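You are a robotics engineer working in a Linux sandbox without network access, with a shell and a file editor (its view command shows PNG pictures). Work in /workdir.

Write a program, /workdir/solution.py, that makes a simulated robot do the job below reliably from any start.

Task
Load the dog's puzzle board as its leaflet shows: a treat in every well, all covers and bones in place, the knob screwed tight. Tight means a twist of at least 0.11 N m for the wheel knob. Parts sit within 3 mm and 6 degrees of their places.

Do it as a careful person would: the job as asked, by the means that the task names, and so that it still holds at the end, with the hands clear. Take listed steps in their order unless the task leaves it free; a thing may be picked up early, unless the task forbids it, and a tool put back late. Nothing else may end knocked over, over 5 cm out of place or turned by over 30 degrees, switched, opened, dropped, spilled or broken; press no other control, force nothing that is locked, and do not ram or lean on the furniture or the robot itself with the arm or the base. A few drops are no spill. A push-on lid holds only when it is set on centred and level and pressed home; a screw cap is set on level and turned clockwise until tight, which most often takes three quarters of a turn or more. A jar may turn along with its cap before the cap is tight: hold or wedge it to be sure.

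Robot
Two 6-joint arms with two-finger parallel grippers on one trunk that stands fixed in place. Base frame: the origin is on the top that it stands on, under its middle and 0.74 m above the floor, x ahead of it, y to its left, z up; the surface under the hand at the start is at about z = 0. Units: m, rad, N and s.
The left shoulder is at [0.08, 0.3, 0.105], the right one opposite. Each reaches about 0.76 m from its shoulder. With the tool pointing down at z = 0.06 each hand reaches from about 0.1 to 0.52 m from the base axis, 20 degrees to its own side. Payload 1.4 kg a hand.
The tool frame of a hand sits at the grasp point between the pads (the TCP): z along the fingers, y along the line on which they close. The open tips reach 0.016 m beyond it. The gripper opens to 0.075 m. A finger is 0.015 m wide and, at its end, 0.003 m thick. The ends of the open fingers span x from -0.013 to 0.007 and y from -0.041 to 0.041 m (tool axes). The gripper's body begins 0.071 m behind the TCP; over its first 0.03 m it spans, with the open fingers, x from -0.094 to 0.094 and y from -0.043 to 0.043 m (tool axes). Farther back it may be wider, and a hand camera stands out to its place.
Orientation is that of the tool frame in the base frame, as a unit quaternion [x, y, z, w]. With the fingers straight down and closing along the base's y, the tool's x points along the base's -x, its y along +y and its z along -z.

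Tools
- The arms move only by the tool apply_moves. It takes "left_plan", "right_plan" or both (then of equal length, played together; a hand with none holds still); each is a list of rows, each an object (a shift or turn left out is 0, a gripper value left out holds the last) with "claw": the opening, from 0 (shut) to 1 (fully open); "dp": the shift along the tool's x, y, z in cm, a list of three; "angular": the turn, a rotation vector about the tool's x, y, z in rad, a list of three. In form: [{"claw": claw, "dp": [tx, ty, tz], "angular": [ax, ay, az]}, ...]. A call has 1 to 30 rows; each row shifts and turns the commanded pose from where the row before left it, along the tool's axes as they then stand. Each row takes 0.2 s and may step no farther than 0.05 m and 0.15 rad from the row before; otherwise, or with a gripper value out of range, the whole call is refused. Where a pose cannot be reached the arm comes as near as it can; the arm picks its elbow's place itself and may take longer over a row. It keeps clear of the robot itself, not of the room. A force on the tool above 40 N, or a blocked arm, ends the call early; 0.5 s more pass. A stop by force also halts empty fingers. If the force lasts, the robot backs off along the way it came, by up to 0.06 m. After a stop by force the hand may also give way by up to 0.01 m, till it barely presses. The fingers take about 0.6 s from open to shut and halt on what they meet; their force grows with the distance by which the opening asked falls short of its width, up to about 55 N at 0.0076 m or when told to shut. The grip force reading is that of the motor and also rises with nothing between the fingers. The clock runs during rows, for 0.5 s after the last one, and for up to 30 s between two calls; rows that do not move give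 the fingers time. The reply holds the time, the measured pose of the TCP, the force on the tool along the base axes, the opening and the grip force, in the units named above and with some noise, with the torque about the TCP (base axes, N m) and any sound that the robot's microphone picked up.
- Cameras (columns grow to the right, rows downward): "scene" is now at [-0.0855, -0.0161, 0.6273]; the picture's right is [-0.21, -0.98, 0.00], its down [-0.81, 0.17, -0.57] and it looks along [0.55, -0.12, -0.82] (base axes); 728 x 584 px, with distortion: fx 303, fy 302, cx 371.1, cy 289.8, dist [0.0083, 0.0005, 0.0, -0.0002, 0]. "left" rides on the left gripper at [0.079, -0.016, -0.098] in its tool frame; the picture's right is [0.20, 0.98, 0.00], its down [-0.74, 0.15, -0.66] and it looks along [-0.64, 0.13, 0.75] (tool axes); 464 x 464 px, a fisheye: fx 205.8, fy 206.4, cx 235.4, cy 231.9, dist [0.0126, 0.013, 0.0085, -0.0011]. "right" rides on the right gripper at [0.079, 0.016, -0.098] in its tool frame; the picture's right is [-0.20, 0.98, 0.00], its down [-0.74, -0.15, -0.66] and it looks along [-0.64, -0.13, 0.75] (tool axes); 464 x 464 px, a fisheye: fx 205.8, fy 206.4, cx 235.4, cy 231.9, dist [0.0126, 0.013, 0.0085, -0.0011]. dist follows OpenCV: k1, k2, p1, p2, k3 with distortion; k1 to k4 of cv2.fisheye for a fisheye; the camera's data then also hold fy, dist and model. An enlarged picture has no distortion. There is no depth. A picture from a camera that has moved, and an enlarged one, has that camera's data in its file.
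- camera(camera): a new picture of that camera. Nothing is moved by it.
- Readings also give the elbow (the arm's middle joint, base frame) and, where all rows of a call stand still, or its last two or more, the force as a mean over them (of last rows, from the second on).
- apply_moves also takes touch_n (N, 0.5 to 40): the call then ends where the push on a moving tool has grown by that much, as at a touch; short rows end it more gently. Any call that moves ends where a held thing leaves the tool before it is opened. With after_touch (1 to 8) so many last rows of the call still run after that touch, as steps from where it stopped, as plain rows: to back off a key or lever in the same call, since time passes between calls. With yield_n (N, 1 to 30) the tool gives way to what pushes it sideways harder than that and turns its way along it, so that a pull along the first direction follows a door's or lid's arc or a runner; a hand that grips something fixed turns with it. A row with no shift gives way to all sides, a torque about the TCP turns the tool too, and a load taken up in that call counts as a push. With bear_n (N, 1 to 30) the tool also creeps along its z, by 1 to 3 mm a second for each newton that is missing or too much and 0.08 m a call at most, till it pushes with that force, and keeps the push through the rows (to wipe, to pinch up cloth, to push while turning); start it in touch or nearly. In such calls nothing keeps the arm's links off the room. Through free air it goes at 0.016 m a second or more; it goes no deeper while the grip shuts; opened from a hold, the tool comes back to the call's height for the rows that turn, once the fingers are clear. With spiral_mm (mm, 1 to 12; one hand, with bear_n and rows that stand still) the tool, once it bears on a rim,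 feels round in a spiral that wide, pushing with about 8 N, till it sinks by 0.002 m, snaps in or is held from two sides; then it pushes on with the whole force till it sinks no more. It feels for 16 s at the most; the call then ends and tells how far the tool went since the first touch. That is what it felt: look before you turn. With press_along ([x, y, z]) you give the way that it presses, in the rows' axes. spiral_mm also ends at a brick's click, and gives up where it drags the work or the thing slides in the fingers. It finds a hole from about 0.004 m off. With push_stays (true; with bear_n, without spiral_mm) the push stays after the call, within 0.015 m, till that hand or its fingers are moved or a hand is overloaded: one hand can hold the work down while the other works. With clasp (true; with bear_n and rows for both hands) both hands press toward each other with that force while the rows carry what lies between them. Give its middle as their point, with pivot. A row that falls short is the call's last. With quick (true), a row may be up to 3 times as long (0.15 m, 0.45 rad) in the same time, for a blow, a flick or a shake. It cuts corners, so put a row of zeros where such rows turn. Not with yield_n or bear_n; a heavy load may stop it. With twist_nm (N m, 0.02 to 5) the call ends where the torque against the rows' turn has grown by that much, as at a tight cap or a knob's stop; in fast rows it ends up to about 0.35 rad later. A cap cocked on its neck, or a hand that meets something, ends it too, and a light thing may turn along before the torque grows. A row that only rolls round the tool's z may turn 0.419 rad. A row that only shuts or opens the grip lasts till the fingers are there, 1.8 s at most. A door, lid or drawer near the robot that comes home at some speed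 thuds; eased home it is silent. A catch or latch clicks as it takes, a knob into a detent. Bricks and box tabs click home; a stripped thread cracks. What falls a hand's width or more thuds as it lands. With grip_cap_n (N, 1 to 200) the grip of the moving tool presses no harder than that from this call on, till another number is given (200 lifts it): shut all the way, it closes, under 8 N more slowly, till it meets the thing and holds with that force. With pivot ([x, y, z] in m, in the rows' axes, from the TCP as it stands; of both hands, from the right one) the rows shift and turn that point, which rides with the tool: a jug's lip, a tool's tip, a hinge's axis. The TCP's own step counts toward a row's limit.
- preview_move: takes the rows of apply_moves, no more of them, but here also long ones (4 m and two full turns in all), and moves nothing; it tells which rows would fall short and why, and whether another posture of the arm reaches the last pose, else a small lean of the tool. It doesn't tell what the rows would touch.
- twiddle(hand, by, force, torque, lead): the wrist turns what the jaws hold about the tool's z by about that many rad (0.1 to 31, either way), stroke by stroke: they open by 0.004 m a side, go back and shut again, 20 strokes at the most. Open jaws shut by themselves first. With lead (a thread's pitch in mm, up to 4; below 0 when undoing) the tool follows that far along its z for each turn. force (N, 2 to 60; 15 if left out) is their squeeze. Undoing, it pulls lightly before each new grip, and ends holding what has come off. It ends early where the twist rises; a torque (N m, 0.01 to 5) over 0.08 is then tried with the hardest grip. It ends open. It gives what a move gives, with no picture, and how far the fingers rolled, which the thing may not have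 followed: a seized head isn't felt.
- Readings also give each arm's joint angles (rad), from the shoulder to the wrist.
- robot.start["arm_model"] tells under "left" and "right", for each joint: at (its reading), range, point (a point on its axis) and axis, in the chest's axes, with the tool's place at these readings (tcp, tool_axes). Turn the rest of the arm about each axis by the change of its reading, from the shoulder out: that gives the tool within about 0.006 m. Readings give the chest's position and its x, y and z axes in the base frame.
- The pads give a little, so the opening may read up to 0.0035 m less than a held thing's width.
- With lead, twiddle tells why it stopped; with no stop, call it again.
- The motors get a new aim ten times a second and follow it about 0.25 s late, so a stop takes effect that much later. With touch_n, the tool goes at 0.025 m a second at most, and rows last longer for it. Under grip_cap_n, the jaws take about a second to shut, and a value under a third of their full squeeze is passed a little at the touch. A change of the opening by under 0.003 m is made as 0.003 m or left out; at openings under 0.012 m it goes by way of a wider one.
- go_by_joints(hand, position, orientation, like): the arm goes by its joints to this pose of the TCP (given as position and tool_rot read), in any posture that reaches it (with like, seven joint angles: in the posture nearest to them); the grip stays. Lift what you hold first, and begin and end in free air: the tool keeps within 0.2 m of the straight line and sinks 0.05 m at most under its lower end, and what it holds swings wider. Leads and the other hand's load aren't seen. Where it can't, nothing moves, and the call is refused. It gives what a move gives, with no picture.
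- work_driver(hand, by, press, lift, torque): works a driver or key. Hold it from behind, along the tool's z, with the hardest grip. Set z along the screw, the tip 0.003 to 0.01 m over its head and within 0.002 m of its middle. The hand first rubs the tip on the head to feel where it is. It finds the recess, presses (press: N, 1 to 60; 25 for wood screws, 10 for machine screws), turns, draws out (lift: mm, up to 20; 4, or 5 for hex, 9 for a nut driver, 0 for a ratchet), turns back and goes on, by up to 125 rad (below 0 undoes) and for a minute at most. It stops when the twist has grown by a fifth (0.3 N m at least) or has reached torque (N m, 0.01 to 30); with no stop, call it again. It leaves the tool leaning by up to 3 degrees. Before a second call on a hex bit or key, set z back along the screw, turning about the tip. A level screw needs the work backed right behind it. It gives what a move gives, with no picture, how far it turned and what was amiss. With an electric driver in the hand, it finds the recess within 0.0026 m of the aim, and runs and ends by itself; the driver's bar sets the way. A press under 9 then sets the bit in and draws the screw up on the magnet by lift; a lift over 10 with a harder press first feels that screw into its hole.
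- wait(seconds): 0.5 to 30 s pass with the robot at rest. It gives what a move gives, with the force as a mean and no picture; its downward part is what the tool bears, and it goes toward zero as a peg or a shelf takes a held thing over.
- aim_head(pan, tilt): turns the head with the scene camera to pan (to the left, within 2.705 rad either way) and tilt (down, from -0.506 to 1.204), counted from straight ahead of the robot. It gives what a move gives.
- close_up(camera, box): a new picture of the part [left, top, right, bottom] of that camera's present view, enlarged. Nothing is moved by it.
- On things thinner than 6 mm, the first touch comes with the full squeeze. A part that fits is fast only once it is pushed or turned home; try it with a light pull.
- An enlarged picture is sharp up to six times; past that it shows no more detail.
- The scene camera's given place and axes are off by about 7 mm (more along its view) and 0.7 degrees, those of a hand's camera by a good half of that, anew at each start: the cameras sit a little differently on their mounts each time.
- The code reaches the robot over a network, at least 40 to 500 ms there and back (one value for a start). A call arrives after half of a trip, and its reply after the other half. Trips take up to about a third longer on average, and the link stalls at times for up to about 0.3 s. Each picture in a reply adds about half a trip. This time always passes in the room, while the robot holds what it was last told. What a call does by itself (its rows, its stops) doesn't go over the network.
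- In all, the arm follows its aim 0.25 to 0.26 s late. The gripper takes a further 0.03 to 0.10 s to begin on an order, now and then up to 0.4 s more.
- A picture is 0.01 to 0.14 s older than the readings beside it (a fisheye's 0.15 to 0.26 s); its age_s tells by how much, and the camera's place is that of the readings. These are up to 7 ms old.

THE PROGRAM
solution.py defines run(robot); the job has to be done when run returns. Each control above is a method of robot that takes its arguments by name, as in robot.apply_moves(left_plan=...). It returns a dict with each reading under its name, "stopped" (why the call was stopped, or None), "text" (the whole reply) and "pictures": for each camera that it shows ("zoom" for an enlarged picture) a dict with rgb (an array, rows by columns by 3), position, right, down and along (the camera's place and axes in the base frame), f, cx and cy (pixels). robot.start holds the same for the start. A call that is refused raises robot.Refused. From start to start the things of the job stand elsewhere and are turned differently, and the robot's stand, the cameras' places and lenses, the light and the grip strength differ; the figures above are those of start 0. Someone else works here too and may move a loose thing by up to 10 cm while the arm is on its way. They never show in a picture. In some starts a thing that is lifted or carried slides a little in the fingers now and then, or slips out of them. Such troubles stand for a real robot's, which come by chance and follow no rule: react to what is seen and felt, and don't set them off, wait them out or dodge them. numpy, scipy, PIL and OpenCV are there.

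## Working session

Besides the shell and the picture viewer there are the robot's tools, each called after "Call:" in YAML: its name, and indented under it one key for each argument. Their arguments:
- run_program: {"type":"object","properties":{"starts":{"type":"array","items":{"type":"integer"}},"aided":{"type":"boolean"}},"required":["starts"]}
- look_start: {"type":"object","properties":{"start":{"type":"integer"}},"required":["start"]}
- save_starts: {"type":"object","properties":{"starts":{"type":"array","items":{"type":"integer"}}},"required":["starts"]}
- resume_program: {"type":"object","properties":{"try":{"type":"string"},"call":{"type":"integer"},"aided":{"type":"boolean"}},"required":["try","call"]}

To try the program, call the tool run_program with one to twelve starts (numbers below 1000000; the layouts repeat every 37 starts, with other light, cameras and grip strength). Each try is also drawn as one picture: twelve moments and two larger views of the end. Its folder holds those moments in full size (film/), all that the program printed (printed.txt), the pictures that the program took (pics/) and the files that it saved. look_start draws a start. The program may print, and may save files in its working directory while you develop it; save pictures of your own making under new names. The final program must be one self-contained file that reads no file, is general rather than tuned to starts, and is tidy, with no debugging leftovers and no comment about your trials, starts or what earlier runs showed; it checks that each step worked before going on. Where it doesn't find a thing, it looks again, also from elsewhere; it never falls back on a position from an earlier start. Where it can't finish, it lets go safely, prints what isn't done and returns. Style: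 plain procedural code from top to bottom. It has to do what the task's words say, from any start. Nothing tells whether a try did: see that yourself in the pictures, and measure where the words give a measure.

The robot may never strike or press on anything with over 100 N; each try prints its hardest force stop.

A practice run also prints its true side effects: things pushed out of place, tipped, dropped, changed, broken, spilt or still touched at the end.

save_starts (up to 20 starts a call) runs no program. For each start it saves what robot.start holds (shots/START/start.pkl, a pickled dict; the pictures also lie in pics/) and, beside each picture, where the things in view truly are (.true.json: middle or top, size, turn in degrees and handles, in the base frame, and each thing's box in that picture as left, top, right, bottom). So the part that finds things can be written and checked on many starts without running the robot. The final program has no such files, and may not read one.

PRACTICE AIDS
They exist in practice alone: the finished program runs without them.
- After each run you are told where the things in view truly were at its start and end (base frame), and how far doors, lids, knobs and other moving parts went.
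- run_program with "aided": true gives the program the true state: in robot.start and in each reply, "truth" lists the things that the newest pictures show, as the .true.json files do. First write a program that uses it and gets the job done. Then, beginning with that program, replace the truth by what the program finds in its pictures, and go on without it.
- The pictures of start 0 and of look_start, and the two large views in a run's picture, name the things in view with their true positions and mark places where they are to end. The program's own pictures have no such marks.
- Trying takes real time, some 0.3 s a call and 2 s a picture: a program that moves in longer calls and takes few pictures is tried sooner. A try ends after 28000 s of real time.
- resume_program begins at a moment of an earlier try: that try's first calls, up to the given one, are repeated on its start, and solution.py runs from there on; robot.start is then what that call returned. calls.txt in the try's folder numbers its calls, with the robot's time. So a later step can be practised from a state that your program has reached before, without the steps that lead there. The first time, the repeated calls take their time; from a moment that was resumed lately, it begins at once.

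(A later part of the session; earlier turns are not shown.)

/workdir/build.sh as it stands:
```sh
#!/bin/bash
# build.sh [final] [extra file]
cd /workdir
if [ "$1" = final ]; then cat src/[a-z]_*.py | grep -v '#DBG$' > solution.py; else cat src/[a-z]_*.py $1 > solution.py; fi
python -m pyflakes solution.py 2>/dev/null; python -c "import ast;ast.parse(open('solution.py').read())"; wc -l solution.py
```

```bash
cd /workdir && grep -v "^ *\[" runs/049_start315171/log.txt | grep -n -A60 "^wheel" | cut -c1-190 | head -90
```

```text
63:wheel time 600.3 call 67
64-  board from head 0.97
65-  survey board [329.9 -58.1  33.  -94.8] tray [280. 265.] 105.0
66-    spot wheel scene [ 508.4 -372.2] 0.0 fit 0.24 [ 511.8 -365.4    0.1   50.3]
67-    spot cup scene [ 466.4 -122.4] 0.0 fit 1.0 [ 484.6 -127.3   -1.4    0. ]
68-    spot cup scene [466.4 194.4] 0.0 fit 1.0 [483.7 198.2  -1.8  -0. ]
69-    spot slider scene [ 132. -143.] 0.0 fit 0.97 [ 134.2 -144.8    1.1   -3.8]
70-    spot slider scene [ 411. -305.] 0.0 fit 1.0 [ 411.  -303.7    3.3   22.3]
71-    spot bone scene [ 358.4 -388.4] 0.0 fit 1.0 [ 361.1 -390.3   -0.3   96.1]
72-    spot bone scene [ 215.6 -385.6] 0.0 fit 0.99 [ 217.5 -385.6    0.3  172. ]
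73-  walls (np.float64(-0.8), np.float64(0.44500000000000095))
74-  survey found {'treat': 7, 'wheel': 0, 'knob': 0, 'cup': 2, 'slider': 2, 'bone': 2}
75-     check scene wheel 0.0 [-4.18  2.87  2.51 -0.   -0.    0.  ] [340.9  37.5  35.5 -94.8]
76-    travel left risk 15.62 height 0.06 in 0.5
77-      board 530 535 [ 0.62 -0.69  0.64 -0.05  0.16 -0.24]
78-     check left wheel 0.0 [-5.25  0.15 -1.66  0.   -0.   -0.  ] [337.5  38.2  32.  -95.1]
79-search skipped
80-   NO PLAN wheel
81-  board from head 0.97
82-  survey board [329.9 -58.1  33.  -94.8] tray [280. 265.] 105.0
83-    spot wheel scene [ 508.4 -372.2] 0.0 fit 0.23 [ 511.7 -365.4    0.2   50.5]
84-    spot cup scene [ 466.4 -122.4] 0.0 fit 1.0 [ 484.6 -127.2   -1.4    0. ]
85-    spot cup scene [466.4 192.2] 0.0 fit 1.0 [483.6 198.2  -1.8  -0. ]
86-    spot slider scene [ 132. -143.] 0.0 fit 0.94 [ 134.2 -144.8    1.1   -3.8]
87-    spot slider scene [ 411. -305.] 0.0 fit 1.0 [ 410.8 -303.6    3.5   22.4]
88-    spot bone scene [ 358.4 -388.4] 0.0 fit 1.0 [ 361.  -390.3   -0.3   96.1]
89-    spot bone scene [ 215.6 -385.6] 0.0 fit 0.99 [ 217.5 -385.6    0.3  172. ]
90-  walls (np.float64(-0.8), np.float64(0.44500000000000095))
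91-  survey found {'treat': 7, 'wheel': 0, 'knob': 0, 'cup': 2, 'slider': 2, 'bone': 2}
92:wheel time 624.7 call 94
93-  board from head 0.97
94-  survey board [329.9 -58.2  33.  -94.8] tray [280. 265.] 105.0
95-    spot wheel scene [ 508.4 -372.2] 0.0 fit 0.23 [ 511.5 -365.4    0.2   50.6]
96-    tumbled wheel scene 0.82 12.22 [ 497.2 -364.3   14.5   59.6]
97-    spot cup scene [ 468.6 -122.4] 0.0 fit 1.0 [ 484.7 -127.2   -1.6    0. ]
98-    spot cup scene [466.4 192.2] 0.0 fit 1.0 [483.8 198.2  -1.9  -0. ]
99-    spot slider scene [ 132. -143.] 0.0 fit 0.95 [ 134.2 -144.8    1.2   -3.8]
100-    spot slider scene [ 411. -305.] 0.0 fit 1.0 [ 410.8 -303.6    3.5   22.4]
101-    spot bone scene [ 358.4 -388.4] 0.0 fit 1.0 [ 361.  -390.3   -0.2   96.1]
102-    spot bone scene [ 215.6 -385.6] 0.0 fit 0.99 [ 217.5 -385.6    0.3  172. ]
103-  walls (np.float64(-0.8), np.float64(0.44500000000000095))
104-  survey found {'treat': 7, 'wheel': 1, 'knob': 0, 'cup': 2, 'slider': 2, 'bone': 2}
105-     check scene wheel 0.0 [-4.18  2.87  2.51  0.    0.    0.  ] [340.8  37.4  35.5 -94.8]
106-  plan wheel right 0.85 tilt 8.0 turn 40.0 from [ 497.22 -364.33   14.45] via False
107-    travel right risk 0.0 height 0.06 in 0.5
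108-    spot wheel right [ 485.02 -357.93] 0.0 fit 0.36 [ 491.  -361.1    1.    65. ]
109-    tumbled wheel right 1.0 12.17 [ 497.5 -363.2   13.8   59.9]
110-    near look 1.0 [-0.47 -0.98  0.39] [ 497.  -364.1   14.2   59.8]
111-      settle [-0.18  1.41  0.35] [ 0.17  0.14 -0.  ]
112-      settle [-0.02  0.64 -0.97] [0.26 0.06 0.  ]
113-    gripped 27.0 23.1
114-    travel right risk 0.0 height 0.12 in 0.0
115-      board 423 432 [-0.96 -0.18  1.06 -0.22  0.36  0.1 ]
116-      held 0.98 [ 1.11  0.06  0.2  -0.09  0.08 -0.2 ]
117-     miss [ 5.44  1.07 12.51  0.32 -1.24 -0.  ]
118-      settle [-0.07  0.78  0.62] [-0.28 -0.35  0.06]
119-      settle [-0.21  1.34  2.07] [-0.23  0.26  0.19]
120-      settle [0.16 0.66 1.32] [-0.06  0.07 -0.16]
121-      settle [-0.58 -0.72 -1.26] [ 0.34  0.13 -0.12]
122-      board 439 449 [ 1.73  1.11  1.05 -0.23  0.34 -0.16]
123-      held 0.98 [-0.02 -0.01 -0.    0.01 -0.01  0.06]
124-     miss [-0.68 -1.65 -1.26 -0.3  -0.1   0.38]
125-      settle [-0.81  0.11 -1.89] [ 0.21 -0.1   0.  ]
126-      settle [ 0.05 -0.77 -1.47] [ 0.2  -0.09  0.11]
127-      settle [ 1.13 -0.88 -1.09] [ 0.04 -0.13  0.14]
128-      settle [ 0.55 -0.28  0.64] [-0.25  0.02  0.07]
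129-      board 434 450 [-0.41 -0.19  1.21 -0.2   0.37  0.04]
130-      held 0.99 [ 0.   -0.03  0.02  0.01  0.02  0.02]
131-     miss [ 0.8   0.96  0.5   0.14  0.16 -0.13]
132-      settle [ 0.37 -0.06  0.38] [-0.21  0.03 -0.01]
133-      settle [-0.04 -0.53  0.89] [-0.12 -0.02  0.1 ]
134-      settle [0.31 0.58 1.97] [-0.2   0.04 -0.26]
135-      settle [0.41 0.28 0.73] [-0.01  0.19 -0.09]
136-      board 442 450 [ 0.12 -0.29  1.06 -0.19  0.29  0.04]
137-      held 0.97 [ 0.01  0.04 -0.02  0.    0.03 -0.03]
138-     miss [-0.3   0.79  0.87 -0.14  0.26  0.02]
139-      settle [-1.5   0.57 -1.43] [ 0.3  -0.05 -0.05]
140-      settle [-0.42  0.26 -0.77] [ 0.13 -0.1   0.19]
141-      settle [ 0.07 -0.02  0.04] [ 0.13 -0.1   0.19]
142-      board 433 441 [ 0.37  0.48  1.04 -0.2   0.3  -0.04]
143-      held 0.98 [-0.   -0.03  0.01 -0.01 -0.01  0.03]
144-     miss [-0.07 -0.34  0.06 -0.05 -0.2  -0.11]
145-      pressed [-0.98 -0.77  6.42] [-1.5, -0.9, 0.1]
146-      board 385 432 [ 0.43 -1.13  1.28 -0.04  0.24  0.17]
147-      held 0.96 [ 0.07 -0.01  0.14 -0.08 -1.09  0.26]
148-     miss [0.26 0.31 0.92 0.07 0.54 0.22]
149-      board 339 344 [-0.32  0.72  0.9  -0.07  0.22 -0.05]
150-     check right wheel 0.97 [ 0.27  0.3   0.33  0.02 -0.07  0.26] [337.8  33.3  34.2 -94.5]
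151-  board from head 0.97
152-  survey board [329.9 -58.1  33.  -94.8] tray [280. 265.] 105.0
```

```bash
cd /workdir && ./build.sh final && cp solution.py dev/final_050.py && rm -rf /tmp/src_050 && cp -r src /tmp/src_050 && diff dev/final_048.py solution.py; awk 'length>122' solution.py | wc -l; grep -n "DBG\|log(\|open(\|truth" solution.py | head
```

```text
2252 solution.py
1298c1298,1299
<     To count as fallen it has to fit clearly better, unless it is known to lie so."""
---
>     To count as fallen it has to fit clearly better, unless it is known to lie so. It may lie askew where the ground
>     is uneven, and anywhere once it has proved elusive: it may have dropped onto another part."""
1315,1316c1316,1317
<     uneven = z > TRAY_FLOOR or sort != 'treat' and ground(S, xy[None], PARTS[sort]['radius'])[0] > 0
<     if uneven and fits[best] < FULL_FIT:
---
>     propped = sort != 'treat' and (sort == S['elusive'] or ground(S, xy[None], PARTS[sort]['radius'])[0] > 0)
>     if (propped or z > TRAY_FLOOR) and fits[best] < FULL_FIT:
2173c2174
<     for _ in range(12):
---
>     for go in range(12):
2175a2177
>         S['elusive'] = kind if doubts or go > 3 else None
2234c2236
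<              dice=np.random.default_rng(0))
---
>              elusive=None, dice=np.random.default_rng(0))
0
602:    light = cv2.GaussianBlur(np.log(pic['rgb'] @ np.float32([0.3, 0.7, 0]) + 10), (0, 0), 2.2)
```

Call:
run_program:
  starts: [769851,816072,372904,38965,689343,113570,593551,173759,905903,655370,954096,597743]
  aided: false

```text
start 769851: the program ran to its end; ended at 1158 s after 700 calls; force stops 0; side effects: none; picture: runs/050_start769851/film.png
truly, at the start (base frame, m): puzzle board middle [0.349, 0.045, 0.033], turned -91.0 degrees; dog treat middle [0.407, 0.341, 0.01], turned -100.0 degrees; dog treat middle [0.459, 0.359, 0.01], turned -77.0 degrees; dog treat middle [0.469, 0.413, 0.01], turned -54.0 degrees; dog treat middle [0.427, 0.449, 0.01], turned -31.0 degrees; dog treat middle [0.375, 0.43, 0.01], turned -8.0 degrees; dog treat middle [0.365, 0.376, 0.01], turned 15.0 degrees; dog treat middle [0.417, 0.395, 0.01], turned 38.0 degrees; puzzle wheel middle [0.527, -0.313, 0.011], turned -173.0 degrees; hiding cup middle [0.242, 0.339, 0.021], turned 61.0 degrees; hiding cup middle [0.2, 0.106, 0.021], turned -6.0 degrees; puzzle slider middle [0.161, 0.021, 0.014], turned 152.0 degrees; locking bone middle [0.13, -0.134, 0.011], turned 123.0 degrees; puzzle slider middle [0.208, -0.093, 0.014], turned 61.0 degrees; locking bone middle [0.328, -0.364, 0.011], turned -95.0 degrees; wheel knob middle [0.533, 0.037, 0.011], turned 134.0 degrees
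truly, at the end (base frame, m): puzzle board middle [0.349, 0.045, 0.033], turned -91.0 degrees; dog treat middle [0.372, -0.081, 0.018], turned -148.0 degrees; dog treat middle [0.371, -0.024, 0.018], turned -134.0 degrees; puzzle wheel middle [0.352, 0.137, 0.044], turned -91.0 degrees; hiding cup middle [0.307, 0.039, 0.047], turned 68.0 degrees; hiding cup middle [0.392, 0.036, 0.047], turned -162.0 degrees; puzzle slider middle [0.374, -0.023, 0.04], turned 89.0 degrees; locking bone middle [0.32, -0.022, 0.037], turned 89.0 degrees; puzzle slider middle [0.373, -0.081, 0.04], turned -91.0 degrees; locking bone middle [0.319, -0.081, 0.037], turned -92.0 degrees; wheel knob middle [0.351, 0.137, 0.066], turned 133.0 degrees

start 816072: the program ran to its end; ended at 1127 s after 720 calls; force stops 0; side effects: none; picture: runs/050_start816072/film.png
truly, at the start (base frame, m): puzzle board middle [0.36, -0.04, 0.033], turned -90.0 degrees; dog treat middle [0.381, 0.206, 0.01], turned -89.0 degrees; dog treat middle [0.428, 0.235, 0.01], turned -66.0 degrees; dog treat middle [0.427, 0.29, 0.01], turned -43.0 degrees; dog treat middle [0.379, 0.316, 0.01], turned -20.0 degrees; dog treat middle [0.332, 0.288, 0.01], turned 3.0 degrees; dog treat middle [0.333, 0.233, 0.01], turned 26.0 degrees; dog treat middle [0.38, 0.261, 0.01], turned 49.0 degrees; puzzle wheel middle [0.487, -0.388, 0.011], turned -97.0 degrees; hiding cup middle [0.445, -0.269, 0.021], turned 136.0 degrees; hiding cup middle [0.508, 0.014, 0.021], turned -22.0 degrees; puzzle slider middle [0.34, -0.298, 0.014], turned 112.0 degrees; locking bone middle [0.224, -0.284, 0.011], turned -40.0 degrees; puzzle slider middle [0.516, -0.09, 0.014], turned -35.0 degrees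; locking bone middle [0.332, -0.423, 0.011], turned 83.0 degrees; wheel knob middle [0.127, -0.138, 0.011], turned -36.0 degrees
truly, at the end (base frame, m): puzzle board middle [0.36, -0.04, 0.033], turned -90.0 degrees; dog treat middle [0.386, -0.106, 0.018], turned -155.0 degrees; dog treat middle [0.387, -0.165, 0.018], turned -133.0 degrees; puzzle wheel middle [0.361, 0.052, 0.044], turned -90.0 degrees; hiding cup middle [0.401, -0.048, 0.047], turned 168.0 degrees; hiding cup middle [0.318, -0.049, 0.047], turned -50.0 degrees; puzzle slider middle [0.387, -0.107, 0.04], turned 90.0 degrees; locking bone middle [0.334, -0.167, 0.037], turned -90.0 degrees; puzzle slider middle [0.387, -0.165, 0.04], turned -90.0 degrees; locking bone middle [0.334, -0.108, 0.037], turned -90.0 degrees; wheel knob middle [0.36, 0.052, 0.066], turned 2.0 degrees

start 372904: the program ran to its end; ended at 1368 s after 751 calls; force stops 0; side effects: none; picture: runs/050_start372904/film.png
truly, at the start (base frame, m): puzzle board middle [0.31, 0.01, 0.033], turned -90.0 degrees; dog treat middle [0.346, 0.273, 0.01], turned -88.0 degrees; dog treat middle [0.393, 0.302, 0.01], turned -65.0 degrees; dog treat middle [0.392, 0.357, 0.01], turned -42.0 degrees; dog treat middle [0.343, 0.383, 0.01], turned -19.0 degrees; dog treat middle [0.297, 0.354, 0.01], turned 4.0 degrees; dog treat middle [0.298, 0.299, 0.01], turned 27.0 degrees; dog treat middle [0.345, 0.328, 0.01], turned 50.0 degrees; puzzle wheel middle [0.352, -0.288, 0.011], turned 0.0 degrees; hiding cup middle [0.089, 0.058, 0.021], turned -16.0 degrees; hiding cup middle [0.116, -0.016, 0.021], turned 85.0 degrees; puzzle slider middle [0.468, 0.058, 0.014], turned -130.0 degrees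; locking bone middle [0.446, -0.174, 0.011], turned -91.0 degrees; locking bone middle [0.22, -0.252, 0.011], turned -178.0 degrees; wheel knob middle [0.113, -0.103, 0.011], turned 77.0 degrees; treat tray middle [0.345, 0.328, 0.005], turned -88.0 degrees
truly, at the end (base frame, m): puzzle board middle [0.31, 0.01, 0.033], turned -90.0 degrees; dog treat middle [0.335, -0.115, 0.018], turned -180.0 degrees; puzzle wheel middle [0.31, 0.102, 0.044], turned -90.0 degrees; hiding cup middle [0.269, 0.003, 0.047], turned 25.0 degrees; hiding cup middle [0.352, 0.001, 0.047], turned 16.0 degrees; puzzle slider middle [0.337, -0.059, 0.04], turned -90.0 degrees; locking bone middle [0.282, -0.057, 0.037], turned -90.0 degrees; puzzle slider middle [0.337, -0.116, 0.04], turned -90.0 degrees; locking bone middle [0.283, -0.115, 0.037], turned -90.0 degrees; wheel knob middle [0.31, 0.102, 0.066], turned 77.0 degrees

start 38965: the program ran to its end; ended at 1008 s after 661 calls; force stops 0; side effects: none; picture: runs/050_start38965/film.png
truly, at the start (base frame, m): puzzle board middle [0.362, 0.274, 0.033], turned -92.0 degrees; dog treat middle [0.377, 0.533, 0.01], turned -73.0 degrees; dog treat middle [0.415, 0.573, 0.01], turned -50.0 degrees; dog treat middle [0.399, 0.625, 0.01], turned -27.0 degrees; dog treat middle [0.346, 0.638, 0.01], turned -4.0 degrees; dog treat middle [0.308, 0.598, 0.01], turned 19.0 degrees; dog treat middle [0.324, 0.546, 0.01], turned 42.0 degrees; dog treat middle [0.362, 0.585, 0.01], turned 65.0 degrees; puzzle wheel middle [0.379, -0.004, 0.011], turned 106.0 degrees; hiding cup middle [0.508, 0.417, 0.021], turned -105.0 degrees; hiding cup middle [0.523, 0.192, 0.021], turned 167.0 degrees; puzzle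 slider middle [0.17, 0.199, 0.014], turned 65.0 degrees; locking bone middle [0.206, -0.065, 0.011], turned -80.0 degrees; puzzle slider middle [0.121, -0.084, 0.014], turned 135.0 degrees; locking bone middle [0.123, 0.093, 0.011], turned 176.0 degrees; wheel knob middle [0.487, 0.116, 0.011], turned 80.0 degrees
truly, at the end (base frame, m): puzzle board middle [0.362, 0.274, 0.033], turned -92.0 degrees; puzzle wheel middle [0.366, 0.365, 0.044], turned -92.0 degrees; hiding cup middle [0.403, 0.265, 0.047], turned -107.0 degrees; hiding cup middle [0.32, 0.268, 0.047], turned 165.0 degrees; puzzle slider middle [0.384, 0.146, 0.04], turned 88.0 degrees; locking bone middle [0.33, 0.149, 0.037], turned -92.0 degrees; puzzle slider middle [0.386, 0.204, 0.04], turned -92.0 degrees; locking bone middle [0.331, 0.207, 0.037], turned 88.0 degrees; wheel knob middle [0.365, 0.366, 0.066], turned 78.0 degrees; juicer lid middle [0.37, -0.335, 0.046], turned -90.0 degrees

start 689343: the program ran to its end; ended at 1211 s after 726 calls; force stops 0; side effects: none; picture: runs/050_start689343/film.png
truly, at the start (base frame, m): puzzle board middle [0.385, 0.073, 0.033], turned -89.0 degrees; dog treat middle [0.292, 0.34, 0.01], turned -74.0 degrees; dog treat middle [0.33, 0.38, 0.01], turned -51.0 degrees; dog treat middle [0.315, 0.432, 0.01], turned -28.0 degrees; dog treat middle [0.261, 0.445, 0.01], turned -5.0 degrees; dog treat middle [0.223, 0.405, 0.01], turned 18.0 degrees; dog treat middle [0.239, 0.353, 0.01], turned 41.0 degrees; dog treat middle [0.277, 0.392, 0.01], turned 64.0 degrees; puzzle wheel middle [0.549, -0.327, 0.011], turned 3.0 degrees; hiding cup middle [0.547, 0.272, 0.021], turned 78.0 degrees; hiding cup middle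 [0.319, -0.214, 0.021], turned -106.0 degrees; puzzle slider middle [0.29, -0.327, 0.014], turned 97.0 degrees; locking bone middle [0.177, -0.198, 0.011], turned 101.0 degrees; puzzle slider middle [0.204, -0.077, 0.014], turned -129.0 degrees; locking bone middle [0.172, -0.296, 0.011], turned 59.0 degrees; wheel knob middle [0.524, -0.067, 0.011], turned -1.0 degrees
truly, at the end (base frame, m): puzzle board middle [0.385, 0.073, 0.033], turned -89.0 degrees; dog treat middle [0.412, -0.052, 0.018], turned -99.0 degrees; dog treat middle [0.412, 0.005, 0.018], turned -26.0 degrees; puzzle wheel middle [0.384, 0.165, 0.044], turned -89.0 degrees; hiding cup middle [0.343, 0.064, 0.047], turned 67.0 degrees; hiding cup middle [0.427, 0.066, 0.047], turned -176.0 degrees; puzzle slider middle [0.414, -0.053, 0.04], turned 91.0 degrees; locking bone middle [0.36, 0.004, 0.037], turned 91.0 degrees; puzzle slider middle [0.413, 0.005, 0.04], turned 91.0 degrees; locking bone middle [0.36, -0.054, 0.037], turned 91.0 degrees; wheel knob middle [0.384, 0.165, 0.066], turned 39.0 degrees

start 113570: the program ran to its end; ended at 1062 s after 704 calls; force stops 0; side effects: none; picture: runs/050_start113570/film.png
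truly, at the start (base frame, m): puzzle board middle [0.339, -0.055, 0.033], turned 89.0 degrees; dog treat middle [0.448, 0.213, 0.01], turned -72.0 degrees; dog treat middle [0.485, 0.254, 0.01], turned -49.0 degrees; dog treat middle [0.468, 0.307, 0.01], turned -26.0 degrees; dog treat middle [0.414, 0.318, 0.01], turned -3.0 degrees; dog treat middle [0.377, 0.277, 0.01], turned 20.0 degrees; dog treat middle [0.394, 0.224, 0.01], turned 43.0 degrees; dog treat middle [0.431, 0.266, 0.01], turned 66.0 degrees; puzzle wheel middle [0.454, -0.314, 0.011], turned -86.0 degrees; hiding cup middle [0.198, 0.121, 0.021], turned -90.0 degrees; hiding cup middle [0.499, -0.178, 0.021], turned 9.0 degrees; puzzle slider middle [0.4, -0.481, 0.014], turned 135.0 degrees; locking bone middle [0.158, -0.195, 0.011], turned 64.0 degrees; puzzle slider middle [0.22, -0.31, 0.014], turned 62.0 degrees; locking bone middle [0.253, -0.419, 0.011], turned -153.0 degrees; wheel knob middle [0.328, -0.403, 0.011], turned -5.0 degrees
truly, at the end (base frame, m): puzzle board middle [0.339, -0.054, 0.033], turned 89.0 degrees; puzzle wheel middle [0.337, -0.147, 0.044], turned 90.0 degrees; hiding cup middle [0.297, -0.045, 0.047], turned -49.0 degrees; hiding cup middle [0.381, -0.046, 0.047], turned 30.0 degrees; puzzle slider middle [0.313, 0.015, 0.04], turned 89.0 degrees; locking bone middle [0.368, 0.071, 0.037], turned 90.0 degrees; puzzle slider middle [0.314, 0.073, 0.04], turned -91.0 degrees; locking bone middle [0.367, 0.014, 0.037], turned -91.0 degrees; wheel knob middle [0.337, -0.146, 0.066], turned -15.0 degrees

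start 593551: the program ran to its end; ended at 1096 s after 732 calls; force stops 0; side effects: none; picture: runs/050_start593551/film.png
truly, at the start (base frame, m): puzzle board middle [0.254, 0.078, 0.033], turned 7.0 degrees; dog treat middle [0.277, 0.344, 0.01], turned -104.0 degrees; dog treat middle [0.33, 0.359, 0.01], turned -81.0 degrees; dog treat middle [0.344, 0.412, 0.01], turned -58.0 degrees; dog treat middle [0.304, 0.451, 0.01], turned -35.0 degrees; dog treat middle [0.251, 0.436, 0.01], turned -12.0 degrees; dog treat middle [0.238, 0.383, 0.01], turned 11.0 degrees; dog treat middle [0.291, 0.397, 0.01], turned 34.0 degrees; puzzle wheel middle [0.541, -0.293, 0.011], turned 132.0 degrees; hiding cup middle [0.527, -0.021, 0.021], turned 0.0 degrees; hiding cup middle [0.504, 0.199, 0.021], turned -124.0 degrees; puzzle slider middle [0.093, -0.166, 0.014], turned -62.0 degrees; locking bone middle [0.305, -0.219, 0.011], turned -50.0 degrees; puzzle slider middle [0.363, -0.081, 0.014], turned -163.0 degrees; locking bone middle [0.308, -0.366, 0.011], turned -106.0 degrees; wheel knob middle [0.351, -0.293, 0.011], turned -119.0 degrees
truly, at the end (base frame, m): puzzle board middle [0.254, 0.078, 0.033], turned 8.0 degrees; dog treat middle [0.375, 0.119, 0.018], turned -95.0 degrees; puzzle wheel middle [0.162, 0.066, 0.044], turned 9.0 degrees; hiding cup middle [0.268, 0.037, 0.047], turned -1.0 degrees; hiding cup middle [0.257, 0.121, 0.047], turned -125.0 degrees; puzzle slider middle [0.375, 0.121, 0.04], turned -172.0 degrees; locking bone middle [0.382, 0.067, 0.037], turned 8.0 degrees; puzzle slider middle [0.319, 0.114, 0.04], turned -172.0 degrees; locking bone middle [0.325, 0.059, 0.037], turned -172.0 degrees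; wheel knob middle [0.163, 0.066, 0.066], turned -40.0 degrees

start 173759: the program ran to its end; ended at 1617 s after 919 calls; force stops 0; side effects: none; picture: runs/050_start173759/film.png
truly, at the start (base frame, m): puzzle board middle [0.36, -0.09, 0.033], turned -90.0 degrees; dog treat middle [0.374, 0.16, 0.01], turned -93.0 degrees; dog treat middle [0.423, 0.184, 0.01], turned -70.0 degrees; dog treat middle [0.426, 0.239, 0.01], turned -47.0 degrees; dog treat middle [0.38, 0.269, 0.01], turned -24.0 degrees; dog treat middle [0.331, 0.245, 0.01], turned -1.0 degrees; dog treat middle [0.328, 0.19, 0.01], turned 22.0 degrees; dog treat middle [0.377, 0.214, 0.01], turned 45.0 degrees; puzzle wheel middle [0.617, -0.444, 0.011], turned 33.0 degrees; hiding cup middle [0.5, -0.093, 0.021], turned -175.0 degrees; hiding cup middle [0.191, -0.021, 0.021], turned 45.0 degrees; puzzle slider middle [0.453, -0.389, 0.014], turned -18.0 degrees; locking bone middle [0.333, -0.561, 0.011], turned 144.0 degrees; puzzle slider middle [0.19, -0.327, 0.014], turned 77.0 degrees; locking bone middle [0.16, -0.254, 0.011], turned -16.0 degrees; wheel knob middle [0.478, -0.218, 0.011], turned 1.0 degrees
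truly, at the end (base frame, m): puzzle board middle [0.36, -0.09, 0.033], turned -90.0 degrees; puzzle wheel middle [0.36, 0.001, 0.044], turned -89.0 degrees; hiding cup middle [0.318, -0.099, 0.047], turned -174.0 degrees; hiding cup middle [0.402, -0.098, 0.047], turned 36.0 degrees; puzzle slider middle [0.387, -0.159, 0.04], turned 90.0 degrees; locking bone middle [0.334, -0.158, 0.037], turned 90.0 degrees; puzzle slider middle [0.387, -0.217, 0.04], turned 90.0 degrees; locking bone middle [0.332, -0.216, 0.037], turned 90.0 degrees; wheel knob middle [0.36, 0.002, 0.066], turned 62.0 degrees

start 905903: the program ran to its end; ended at 1112 s after 712 calls; force stops 0; side effects: none; picture: runs/050_start905903/film.png
truly, at the start (base frame, m): puzzle board middle [0.248, -0.089, 0.033], turned 83.0 degrees; dog treat middle [0.363, 0.247, 0.01], turned -64.0 degrees; dog treat middle [0.394, 0.293, 0.01], turned -41.0 degrees; dog treat middle [0.37, 0.342, 0.01], turned -18.0 degrees; dog treat middle [0.315, 0.346, 0.01], turned 5.0 degrees; dog treat middle [0.284, 0.301, 0.01], turned 28.0 degrees; dog treat middle [0.308, 0.251, 0.01], turned 51.0 degrees; dog treat middle [0.339, 0.297, 0.01], turned 74.0 degrees; puzzle wheel middle [0.467, -0.399, 0.011], turned 146.0 degrees; hiding cup middle [0.446, -0.065, 0.021], turned -50.0 degrees; hiding cup middle [0.518, 0.124, 0.021], turned 177.0 degrees; puzzle slider middle [0.439, 0.105, 0.014], turned -106.0 degrees; locking bone middle [0.258, -0.47, 0.011], turned 11.0 degrees; puzzle slider middle [0.495, -0.143, 0.014], turned -14.0 degrees; locking bone middle [0.221, -0.321, 0.011], turned 175.0 degrees; wheel knob middle [0.416, -0.173, 0.011], turned 6.0 degrees
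truly, at the end (base frame, m): puzzle board middle [0.248, -0.089, 0.033], turned 83.0 degrees; puzzle wheel middle [0.237, -0.181, 0.044], turned 81.0 degrees; hiding cup middle [0.208, -0.077, 0.047], turned -47.0 degrees; hiding cup middle [0.291, -0.086, 0.047], turned 140.0 degrees; puzzle slider middle [0.236, 0.039, 0.04], turned -98.0 degrees; locking bone middle [0.284, -0.025, 0.037], turned 83.0 degrees; puzzle slider middle [0.23, -0.018, 0.04], turned 84.0 degrees; locking bone middle [0.29, 0.032, 0.037], turned 83.0 degrees; wheel knob middle [0.237, -0.181, 0.066], turned 12.0 degrees

start 655370: the program ran to its end; ended at 1088 s after 712 calls; force stops 0; side effects: none; picture: runs/050_start655370/film.png
truly, at the start (base frame, m): puzzle board middle [0.333, 0.073, 0.033], turned -93.0 degrees; dog treat middle [0.271, 0.339, 0.01], turned -113.0 degrees; dog treat middle [0.326, 0.346, 0.01], turned -90.0 degrees; dog treat middle [0.348, 0.397, 0.01], turned -67.0 degrees; dog treat middle [0.315, 0.441, 0.01], turned -44.0 degrees; dog treat middle [0.26, 0.434, 0.01], turned -21.0 degrees; dog treat middle [0.238, 0.383, 0.01], turned 2.0 degrees; dog treat middle [0.293, 0.39, 0.01], turned 25.0 degrees; puzzle wheel middle [0.265, -0.332, 0.011], turned 122.0 degrees; hiding cup middle [0.498, 0.1, 0.021], turned 18.0 degrees; hiding cup middle [0.482, -0.007, 0.021], turned -90.0 degrees; puzzle slider middle [0.193, -0.132, 0.014], turned -9.0 degrees; locking bone middle [0.446, -0.222, 0.011], turned -141.0 degrees; puzzle slider middle [0.17, 0.047, 0.014], turned 13.0 degrees; locking bone middle [0.51, -0.117, 0.011], turned -19.0 degrees; wheel knob middle [0.486, -0.324, 0.011], turned 112.0 degrees
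truly, at the end (base frame, m): puzzle board middle [0.334, 0.073, 0.033], turned -93.0 degrees; dog treat middle [0.29, 0.066, 0.018], turned -72.0 degrees; dog treat middle [0.352, -0.054, 0.018], turned -138.0 degrees; dog treat middle [0.355, 0.004, 0.018], turned -136.0 degrees; puzzle wheel middle [0.339, 0.164, 0.044], turned -94.0 degrees; hiding cup middle [0.376, 0.063, 0.047], turned 2.0 degrees; hiding cup middle [0.292, 0.067, 0.047], turned -65.0 degrees; puzzle slider middle [0.353, -0.055, 0.04], turned -93.0 degrees; locking bone middle [0.303, 0.006, 0.037], turned -93.0 degrees; puzzle slider middle [0.357, 0.003, 0.04], turned -93.0 degrees; locking bone middle [0.299, -0.052, 0.037], turned 87.0 degrees; wheel knob middle [0.339, 0.164, 0.066], turned 38.0 degrees

start 954096: the program ran to its end; ended at 1127 s after 752 calls; force stops 0; side effects: none; picture: runs/050_start954096/film.png
truly, at the start (base frame, m): puzzle board middle [0.363, 0.251, 0.033], turned -91.0 degrees; dog treat middle [0.322, 0.55, 0.01], turned -86.0 degrees; dog treat middle [0.368, 0.581, 0.01], turned -63.0 degrees; dog treat middle [0.364, 0.636, 0.01], turned -40.0 degrees; dog treat middle [0.315, 0.66, 0.01], turned -17.0 degrees; dog treat middle [0.269, 0.63, 0.01], turned 6.0 degrees; dog treat middle [0.272, 0.575, 0.01], turned 29.0 degrees; dog treat middle [0.318, 0.605, 0.01], turned 52.0 degrees; puzzle wheel middle [0.532, -0.042, 0.011], turned -10.0 degrees; hiding cup middle [0.515, 0.192, 0.021], turned 173.0 degrees; hiding cup middle [0.196, 0.285, 0.021], turned -175.0 degrees; puzzle slider middle [0.384, -0.167, 0.014], turned 136.0 degrees; locking bone middle [0.333, -0.032, 0.011], turned -32.0 degrees; puzzle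 slider middle [0.223, 0.064, 0.014], turned 154.0 degrees; locking bone middle [0.102, -0.028, 0.011], turned 55.0 degrees; wheel knob middle [0.498, 0.08, 0.011], turned -91.0 degrees
truly, at the end (base frame, m): puzzle board middle [0.363, 0.251, 0.033], turned -91.0 degrees; puzzle wheel middle [0.365, 0.343, 0.044], turned -90.0 degrees; hiding cup middle [0.405, 0.243, 0.047], turned 174.0 degrees; hiding cup middle [0.321, 0.243, 0.047], turned -174.0 degrees; puzzle slider middle [0.389, 0.126, 0.04], turned 89.0 degrees; locking bone middle [0.335, 0.183, 0.037], turned -91.0 degrees; puzzle slider middle [0.389, 0.182, 0.04], turned -91.0 degrees; locking bone middle [0.335, 0.127, 0.037], turned 89.0 degrees; wheel knob middle [0.364, 0.343, 0.066], turned 0.0 degrees

start 597743: the program ran to its end; ended at 1035 s after 734 calls; force stops 0; side effects: none; picture: runs/050_start597743/film.png
truly, at the start (base frame, m): puzzle board middle [0.31, -0.033, 0.033], turned -86.0 degrees; dog treat middle [0.332, 0.214, 0.01], turned -89.0 degrees; dog treat middle [0.379, 0.242, 0.01], turned -66.0 degrees; dog treat middle [0.378, 0.297, 0.01], turned -43.0 degrees; dog treat middle [0.33, 0.324, 0.01], turned -20.0 degrees; dog treat middle [0.283, 0.296, 0.01], turned 3.0 degrees; dog treat middle [0.284, 0.241, 0.01], turned 26.0 degrees; dog treat middle [0.331, 0.269, 0.01], turned 49.0 degrees; puzzle wheel middle [0.486, -0.29, 0.011], turned -177.0 degrees; hiding cup middle [0.467, 0.05, 0.021], turned 118.0 degrees; hiding cup middle [0.449, -0.044, 0.021], turned 85.0 degrees; puzzle slider middle [0.361, -0.373, 0.014], turned -85.0 degrees; locking bone middle [0.349, -0.302, 0.011], turned -140.0 degrees; puzzle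 slider middle [0.291, -0.488, 0.014], turned -124.0 degrees; locking bone middle [0.244, -0.362, 0.011], turned 56.0 degrees; wheel knob middle [0.528, -0.044, 0.011], turned 83.0 degrees
truly, at the end (base frame, m): puzzle board middle [0.31, -0.033, 0.033], turned -86.0 degrees; dog treat middle [0.348, -0.156, 0.018], turned -119.0 degrees; dog treat middle [0.341, -0.098, 0.018], turned -102.0 degrees; dog treat middle [0.268, -0.045, 0.018], turned 43.0 degrees; puzzle wheel middle [0.304, 0.059, 0.044], turned -85.0 degrees; hiding cup middle [0.353, -0.038, 0.047], turned 96.0 degrees; hiding cup middle [0.269, -0.044, 0.047], turned 82.0 degrees; puzzle slider middle [0.342, -0.098, 0.04], turned -86.0 degrees; locking bone middle [0.288, -0.102, 0.037], turned -86.0 degrees; puzzle slider middle [0.347, -0.155, 0.04], turned -86.0 degrees; locking bone middle [0.293, -0.159, 0.037], turned -86.0 degrees; wheel knob middle [0.303, 0.059, 0.066], turned 139.0 degrees
```

```bash
cd /workdir && cmp solution.py dev/final_050.py && echo same; for r in runs/050*; do echo "$r: $(cat $r/printed.txt)"; done; cat > dev/ends050.py <<'EOF'
import numpy as np
# board x,y,yaw; wheel; cups; sliders; bones; knob (mm, deg) as told after the run
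R={
769851:((349,45,-91),(352,137,44,-91),[(307,39,47),(392,36,47)],[(374,-23,40,89),(373,-81,40,-91)],[(320,-22,37,89),(319,-81,37,-92)],(351,137,66)),
816072:((360,-40,-90),(361,52,44,-90),[(401,-48,47),(318,-49,47)],[(387,-107,40,90),(387,-165,40,-90)],[(334,-167,37,-90),(334,-108,37,-90)],(360,52,66)),
372904:((310,10,-90),(310,102,44,-90),[(269,3,47),(352,1,47)],[(337,-59,40,-90),(337,-116,40,-90)],[(282,-57,37,-90),(283,-115,37,-90)],(310,102,66)),
38965:((362,274,-92),(366,365,44,-92),[(403,265,47),(320,268,47)],[(384,146,40,88),(386,204,40,-92)],[(330,149,37,-92),(331,207,37,88)],(365,366,66)),
689343:((385,73,-89),(384,165,44,-89),[(343,64,47),(427,66,47)],[(414,-53,40,91),(413,5,40,91)],[(360,4,37,91),(360,-54,37,91)],(384,165,66)),
113570:((339,-54,89),(337,-147,44,90),[(297,-45,47),(381,-46,47)],[(313,15,40,89),(314,73,40,-91)],[(368,71,37,90),(367,14,37,-91)],(337,-146,66)),
593551:((254,78,8),(162,66,44,9),[(268,37,47),(257,121,47)],[(375,121,40,-172),(319,114,40,-172)],[(382,67,37,8),(325,59,37,-172)],(163,66,66)),
173759:((360,-90,-90),(360,1,44,-89),[(318,-99,47),(402,-98,47)],[(387,-159,40,90),(387,-217,40,90)],[(334,-158,37,90),(332,-216,37,90)],(360,2,66)),
905903:((248,-89,83),(237,-181,44,81),[(208,-77,47),(291,-86,47)],[(236,39,40,-98),(230,-18,40,84)],[(284,-25,37,83),(290,32,37,83)],(237,-181,66)),
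655370:((334,73,-93),(339,164,44,-94),[(376,63,47),(292,67,47)],[(353,-55,40,-93),(357,3,40,-93)],[(303,6,37,-93),(299,-52,37,87)],(339,164,66)),
954096:((363,251,-91),(365,343,44,-90),[(405,243,47),(321,243,47)],[(389,126,40,89),(389,182,40,-91)],[(335,183,37,-91),(335,127,37,89)],(364,343,66)),
597743:((310,-33,-86),(304,59,44,-85),[(353,-38,47),(269,-44,47)],[(342,-98,40,-86),(347,-155,40,-86)],[(288,-102,37,-86),(293,-159,37,-86)],(303,59,66))}
def wrap(a,p): return (a+p/2)%p-p/2
for s,(b,w,c,sl,bo,k) in R.items():
    a=np.radians(b[2]); M=np.array([[np.cos(a),np.sin(a)],[-np.sin(a),np.cos(a)]])
    def off(p,goals): 
        q=M@(np.array(p[:2])-b[:2]); return min(np.linalg.norm(np.r_[q,p[2]]-g) for g in goals)
    d=[off(w,[(-92,0,44)]),off(k,[(-92,0,66)])]+[off(p,[(8,42,47),(8,-42,47)]) for p in c]+[off(p,[(68,26.5,40),(126,26.5,40)]) for p in sl]+[off(p,[(68,-27,37),(126,-27,37)]) for p in bo]
    t=[abs(wrap(w[3]-b[2],360))]+[abs(wrap(p[3]-b[2],180)) for p in sl+bo]
    print(s,'worst mm',round(max(d),1),'worst deg',max(t))
EOF
python dev/ends050.py; python dev/final_view.py "050*"
```

```text
same
runs/050_start113570: 
runs/050_start173759: 
runs/050_start372904: 
runs/050_start38965: 
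runs/050_start593551: 
runs/050_start597743: 
runs/050_start655370: 
runs/050_start689343: 
runs/050_start769851: 
runs/050_start816072: 
runs/050_start905903: 
runs/050_start954096: 
769851 worst mm 1.4 worst deg 1.0
816072 worst mm 1.4 worst deg 0.0
372904 worst mm 1.4 worst deg 0.0
38965 worst mm 1.6 worst deg 0.0
689343 worst mm 1.0 worst deg 0.0
113570 worst mm 1.1 worst deg 1.0
593551 worst mm 1.9 worst deg 1.0
173759 worst mm 1.1 worst deg 1.0
905903 worst mm 1.3 worst deg 2.0
655370 worst mm 1.6 worst deg 1.0
954096 worst mm 2.2 worst deg 1.0
597743 worst mm 2.6 worst deg 1.0
t113570 True surveys at 10 11 156 159 386 750w 1059w
t173759 True surveys at 10 12 165 168 457 488 736 742 1242w 1557w 1612w
t372904 True surveys at 11 13 186 190 318 483 923w 1045w 1361w
rt38965 True surveys at 14 15 155 157 357 725w 1004w
t593551 True surveys at 10 11 163 166 206 379 774w 1093w
t597743 True surveys at 10 11 158 161 350 764w 1033w
t655370 True surveys at 10 11 135 138 321 349 814w 1086w
t689343 True surveys at 10 12 158 161 378 857w 1206w
t769851 True surveys at 10 11 162 165 397 838w 1154w
t816072 True surveys at 10 11 161 164 396 801 1124
t905903 True surveys at 10 10 161 163 395 767w 1109w
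t954096 True surveys at 10 11 135 138 154 373 791w 1124w
```

View /workdir/pics/treats.png

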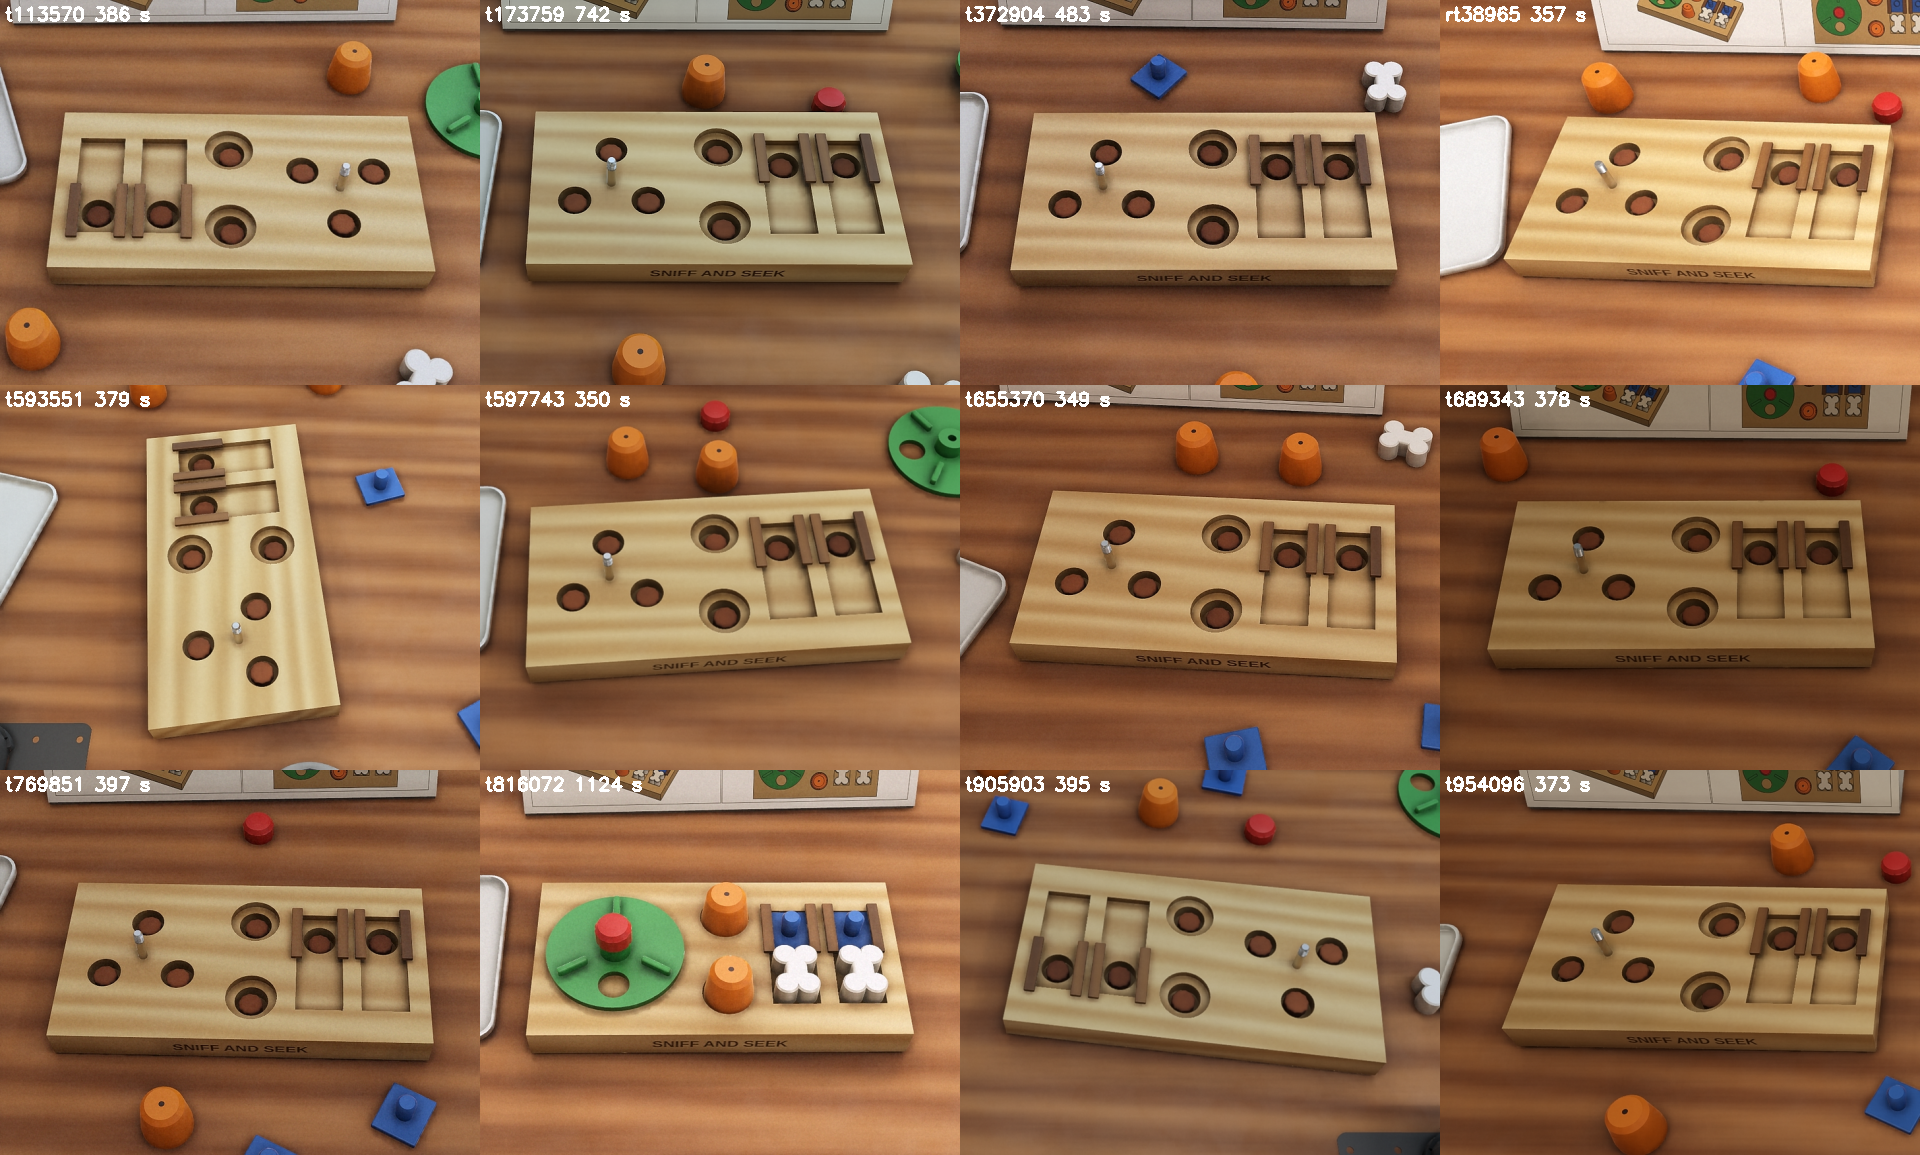

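```bash
cd /workdir && cat > dev/multi_span.py <<'EOF'
import sys,glob,os,cv2,numpy as np
rows=[]
for spec in sys.argv[2:]:
    run,t,n=spec.split('@'); t=float(t); n=int(n); r=f'/workdir/runs/{run}'
    calls=[float(l.split()[1]) for l in open(r+'/calls.txt') if l.split()[3] in ('camera','close_up')]
    files=sorted((f for f in glob.glob(r+'/pics/*.png') if not os.path.basename(f).startswith('000')),key=lambda f:int(os.path.basename(f).split('_')[0]))
    k=int(np.searchsorted(calls,t-0.6)); tiles=[]
    for f,tt in list(zip(files,calls))[k-n:k-n+8]:
        im=cv2.resize(cv2.imread(f),(240,240),interpolation=cv2.INTER_AREA); cv2.putText(im,f'{run[9:]} {tt:.0f}s',(5,20),0,0.55,(255,255,255),2); tiles.append(im)
    while len(tiles)<8: tiles.append(tiles[0]*0)
    rows.append(np.hstack(tiles))
cv2.imwrite(f'/workdir/pics/{sys.argv[1]}.png',np.vstack(rows))
EOF
python dev/multi_span.py ev050 050_start816072@396@5 050_start173759@457@5 050_start173759@488@5 050_start372904@318@5 050_start372904@1045@5 050_start593551@206@5 050_start655370@321@5 050_start954096@154@5; awk '$2>=1540' runs/050_start173759/calls.txt | awk '{printf "%s:%s ", $2, $4}'
```

```text
1540.2:apply_moves 1541.5:apply_moves 1541.7:camera 1542.0:close_up 1544.5:apply_moves 1545.8:apply_moves 1545.9:camera 1546.2:close_up 1547.5:apply_moves 1549.8:apply_moves 1550.0:close_up 1550.3:camera 1557.0:apply_moves 1557.2:camera 1557.7:close_up 1558.5:camera 1558.9:close_up 1559.3:close_up 1559.6:close_up 1560.0:close_up 1560.4:close_up 1560.8:close_up 1561.2:close_up 1561.8:close_up 1568.8:apply_moves 1571.1:apply_moves 1571.3:close_up 1571.6:camera 1578.5:apply_moves 1580.8:apply_moves 1586.6:apply_moves 1586.8:camera 1588.8:apply_moves 1590.1:apply_moves 1591.4:apply_moves 1592.7:apply_moves 1593.0:camera 1594.6:apply_moves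 1595.9:apply_moves 1597.2:apply_moves 1600.2:apply_moves 1601.5:apply_moves 1603.9:apply_moves 1604.0:close_up 1604.3:camera 1611.2:apply_moves 1612.3:apply_moves 1612.5:camera 1613.2:close_up 1613.9:camera 1614.4:close_up 1614.8:close_up 1615.2:close_up 1615.5:close_up 1615.9:close_up 1616.2:close_up 1616.5:close_up 1617.1:close_up 
```

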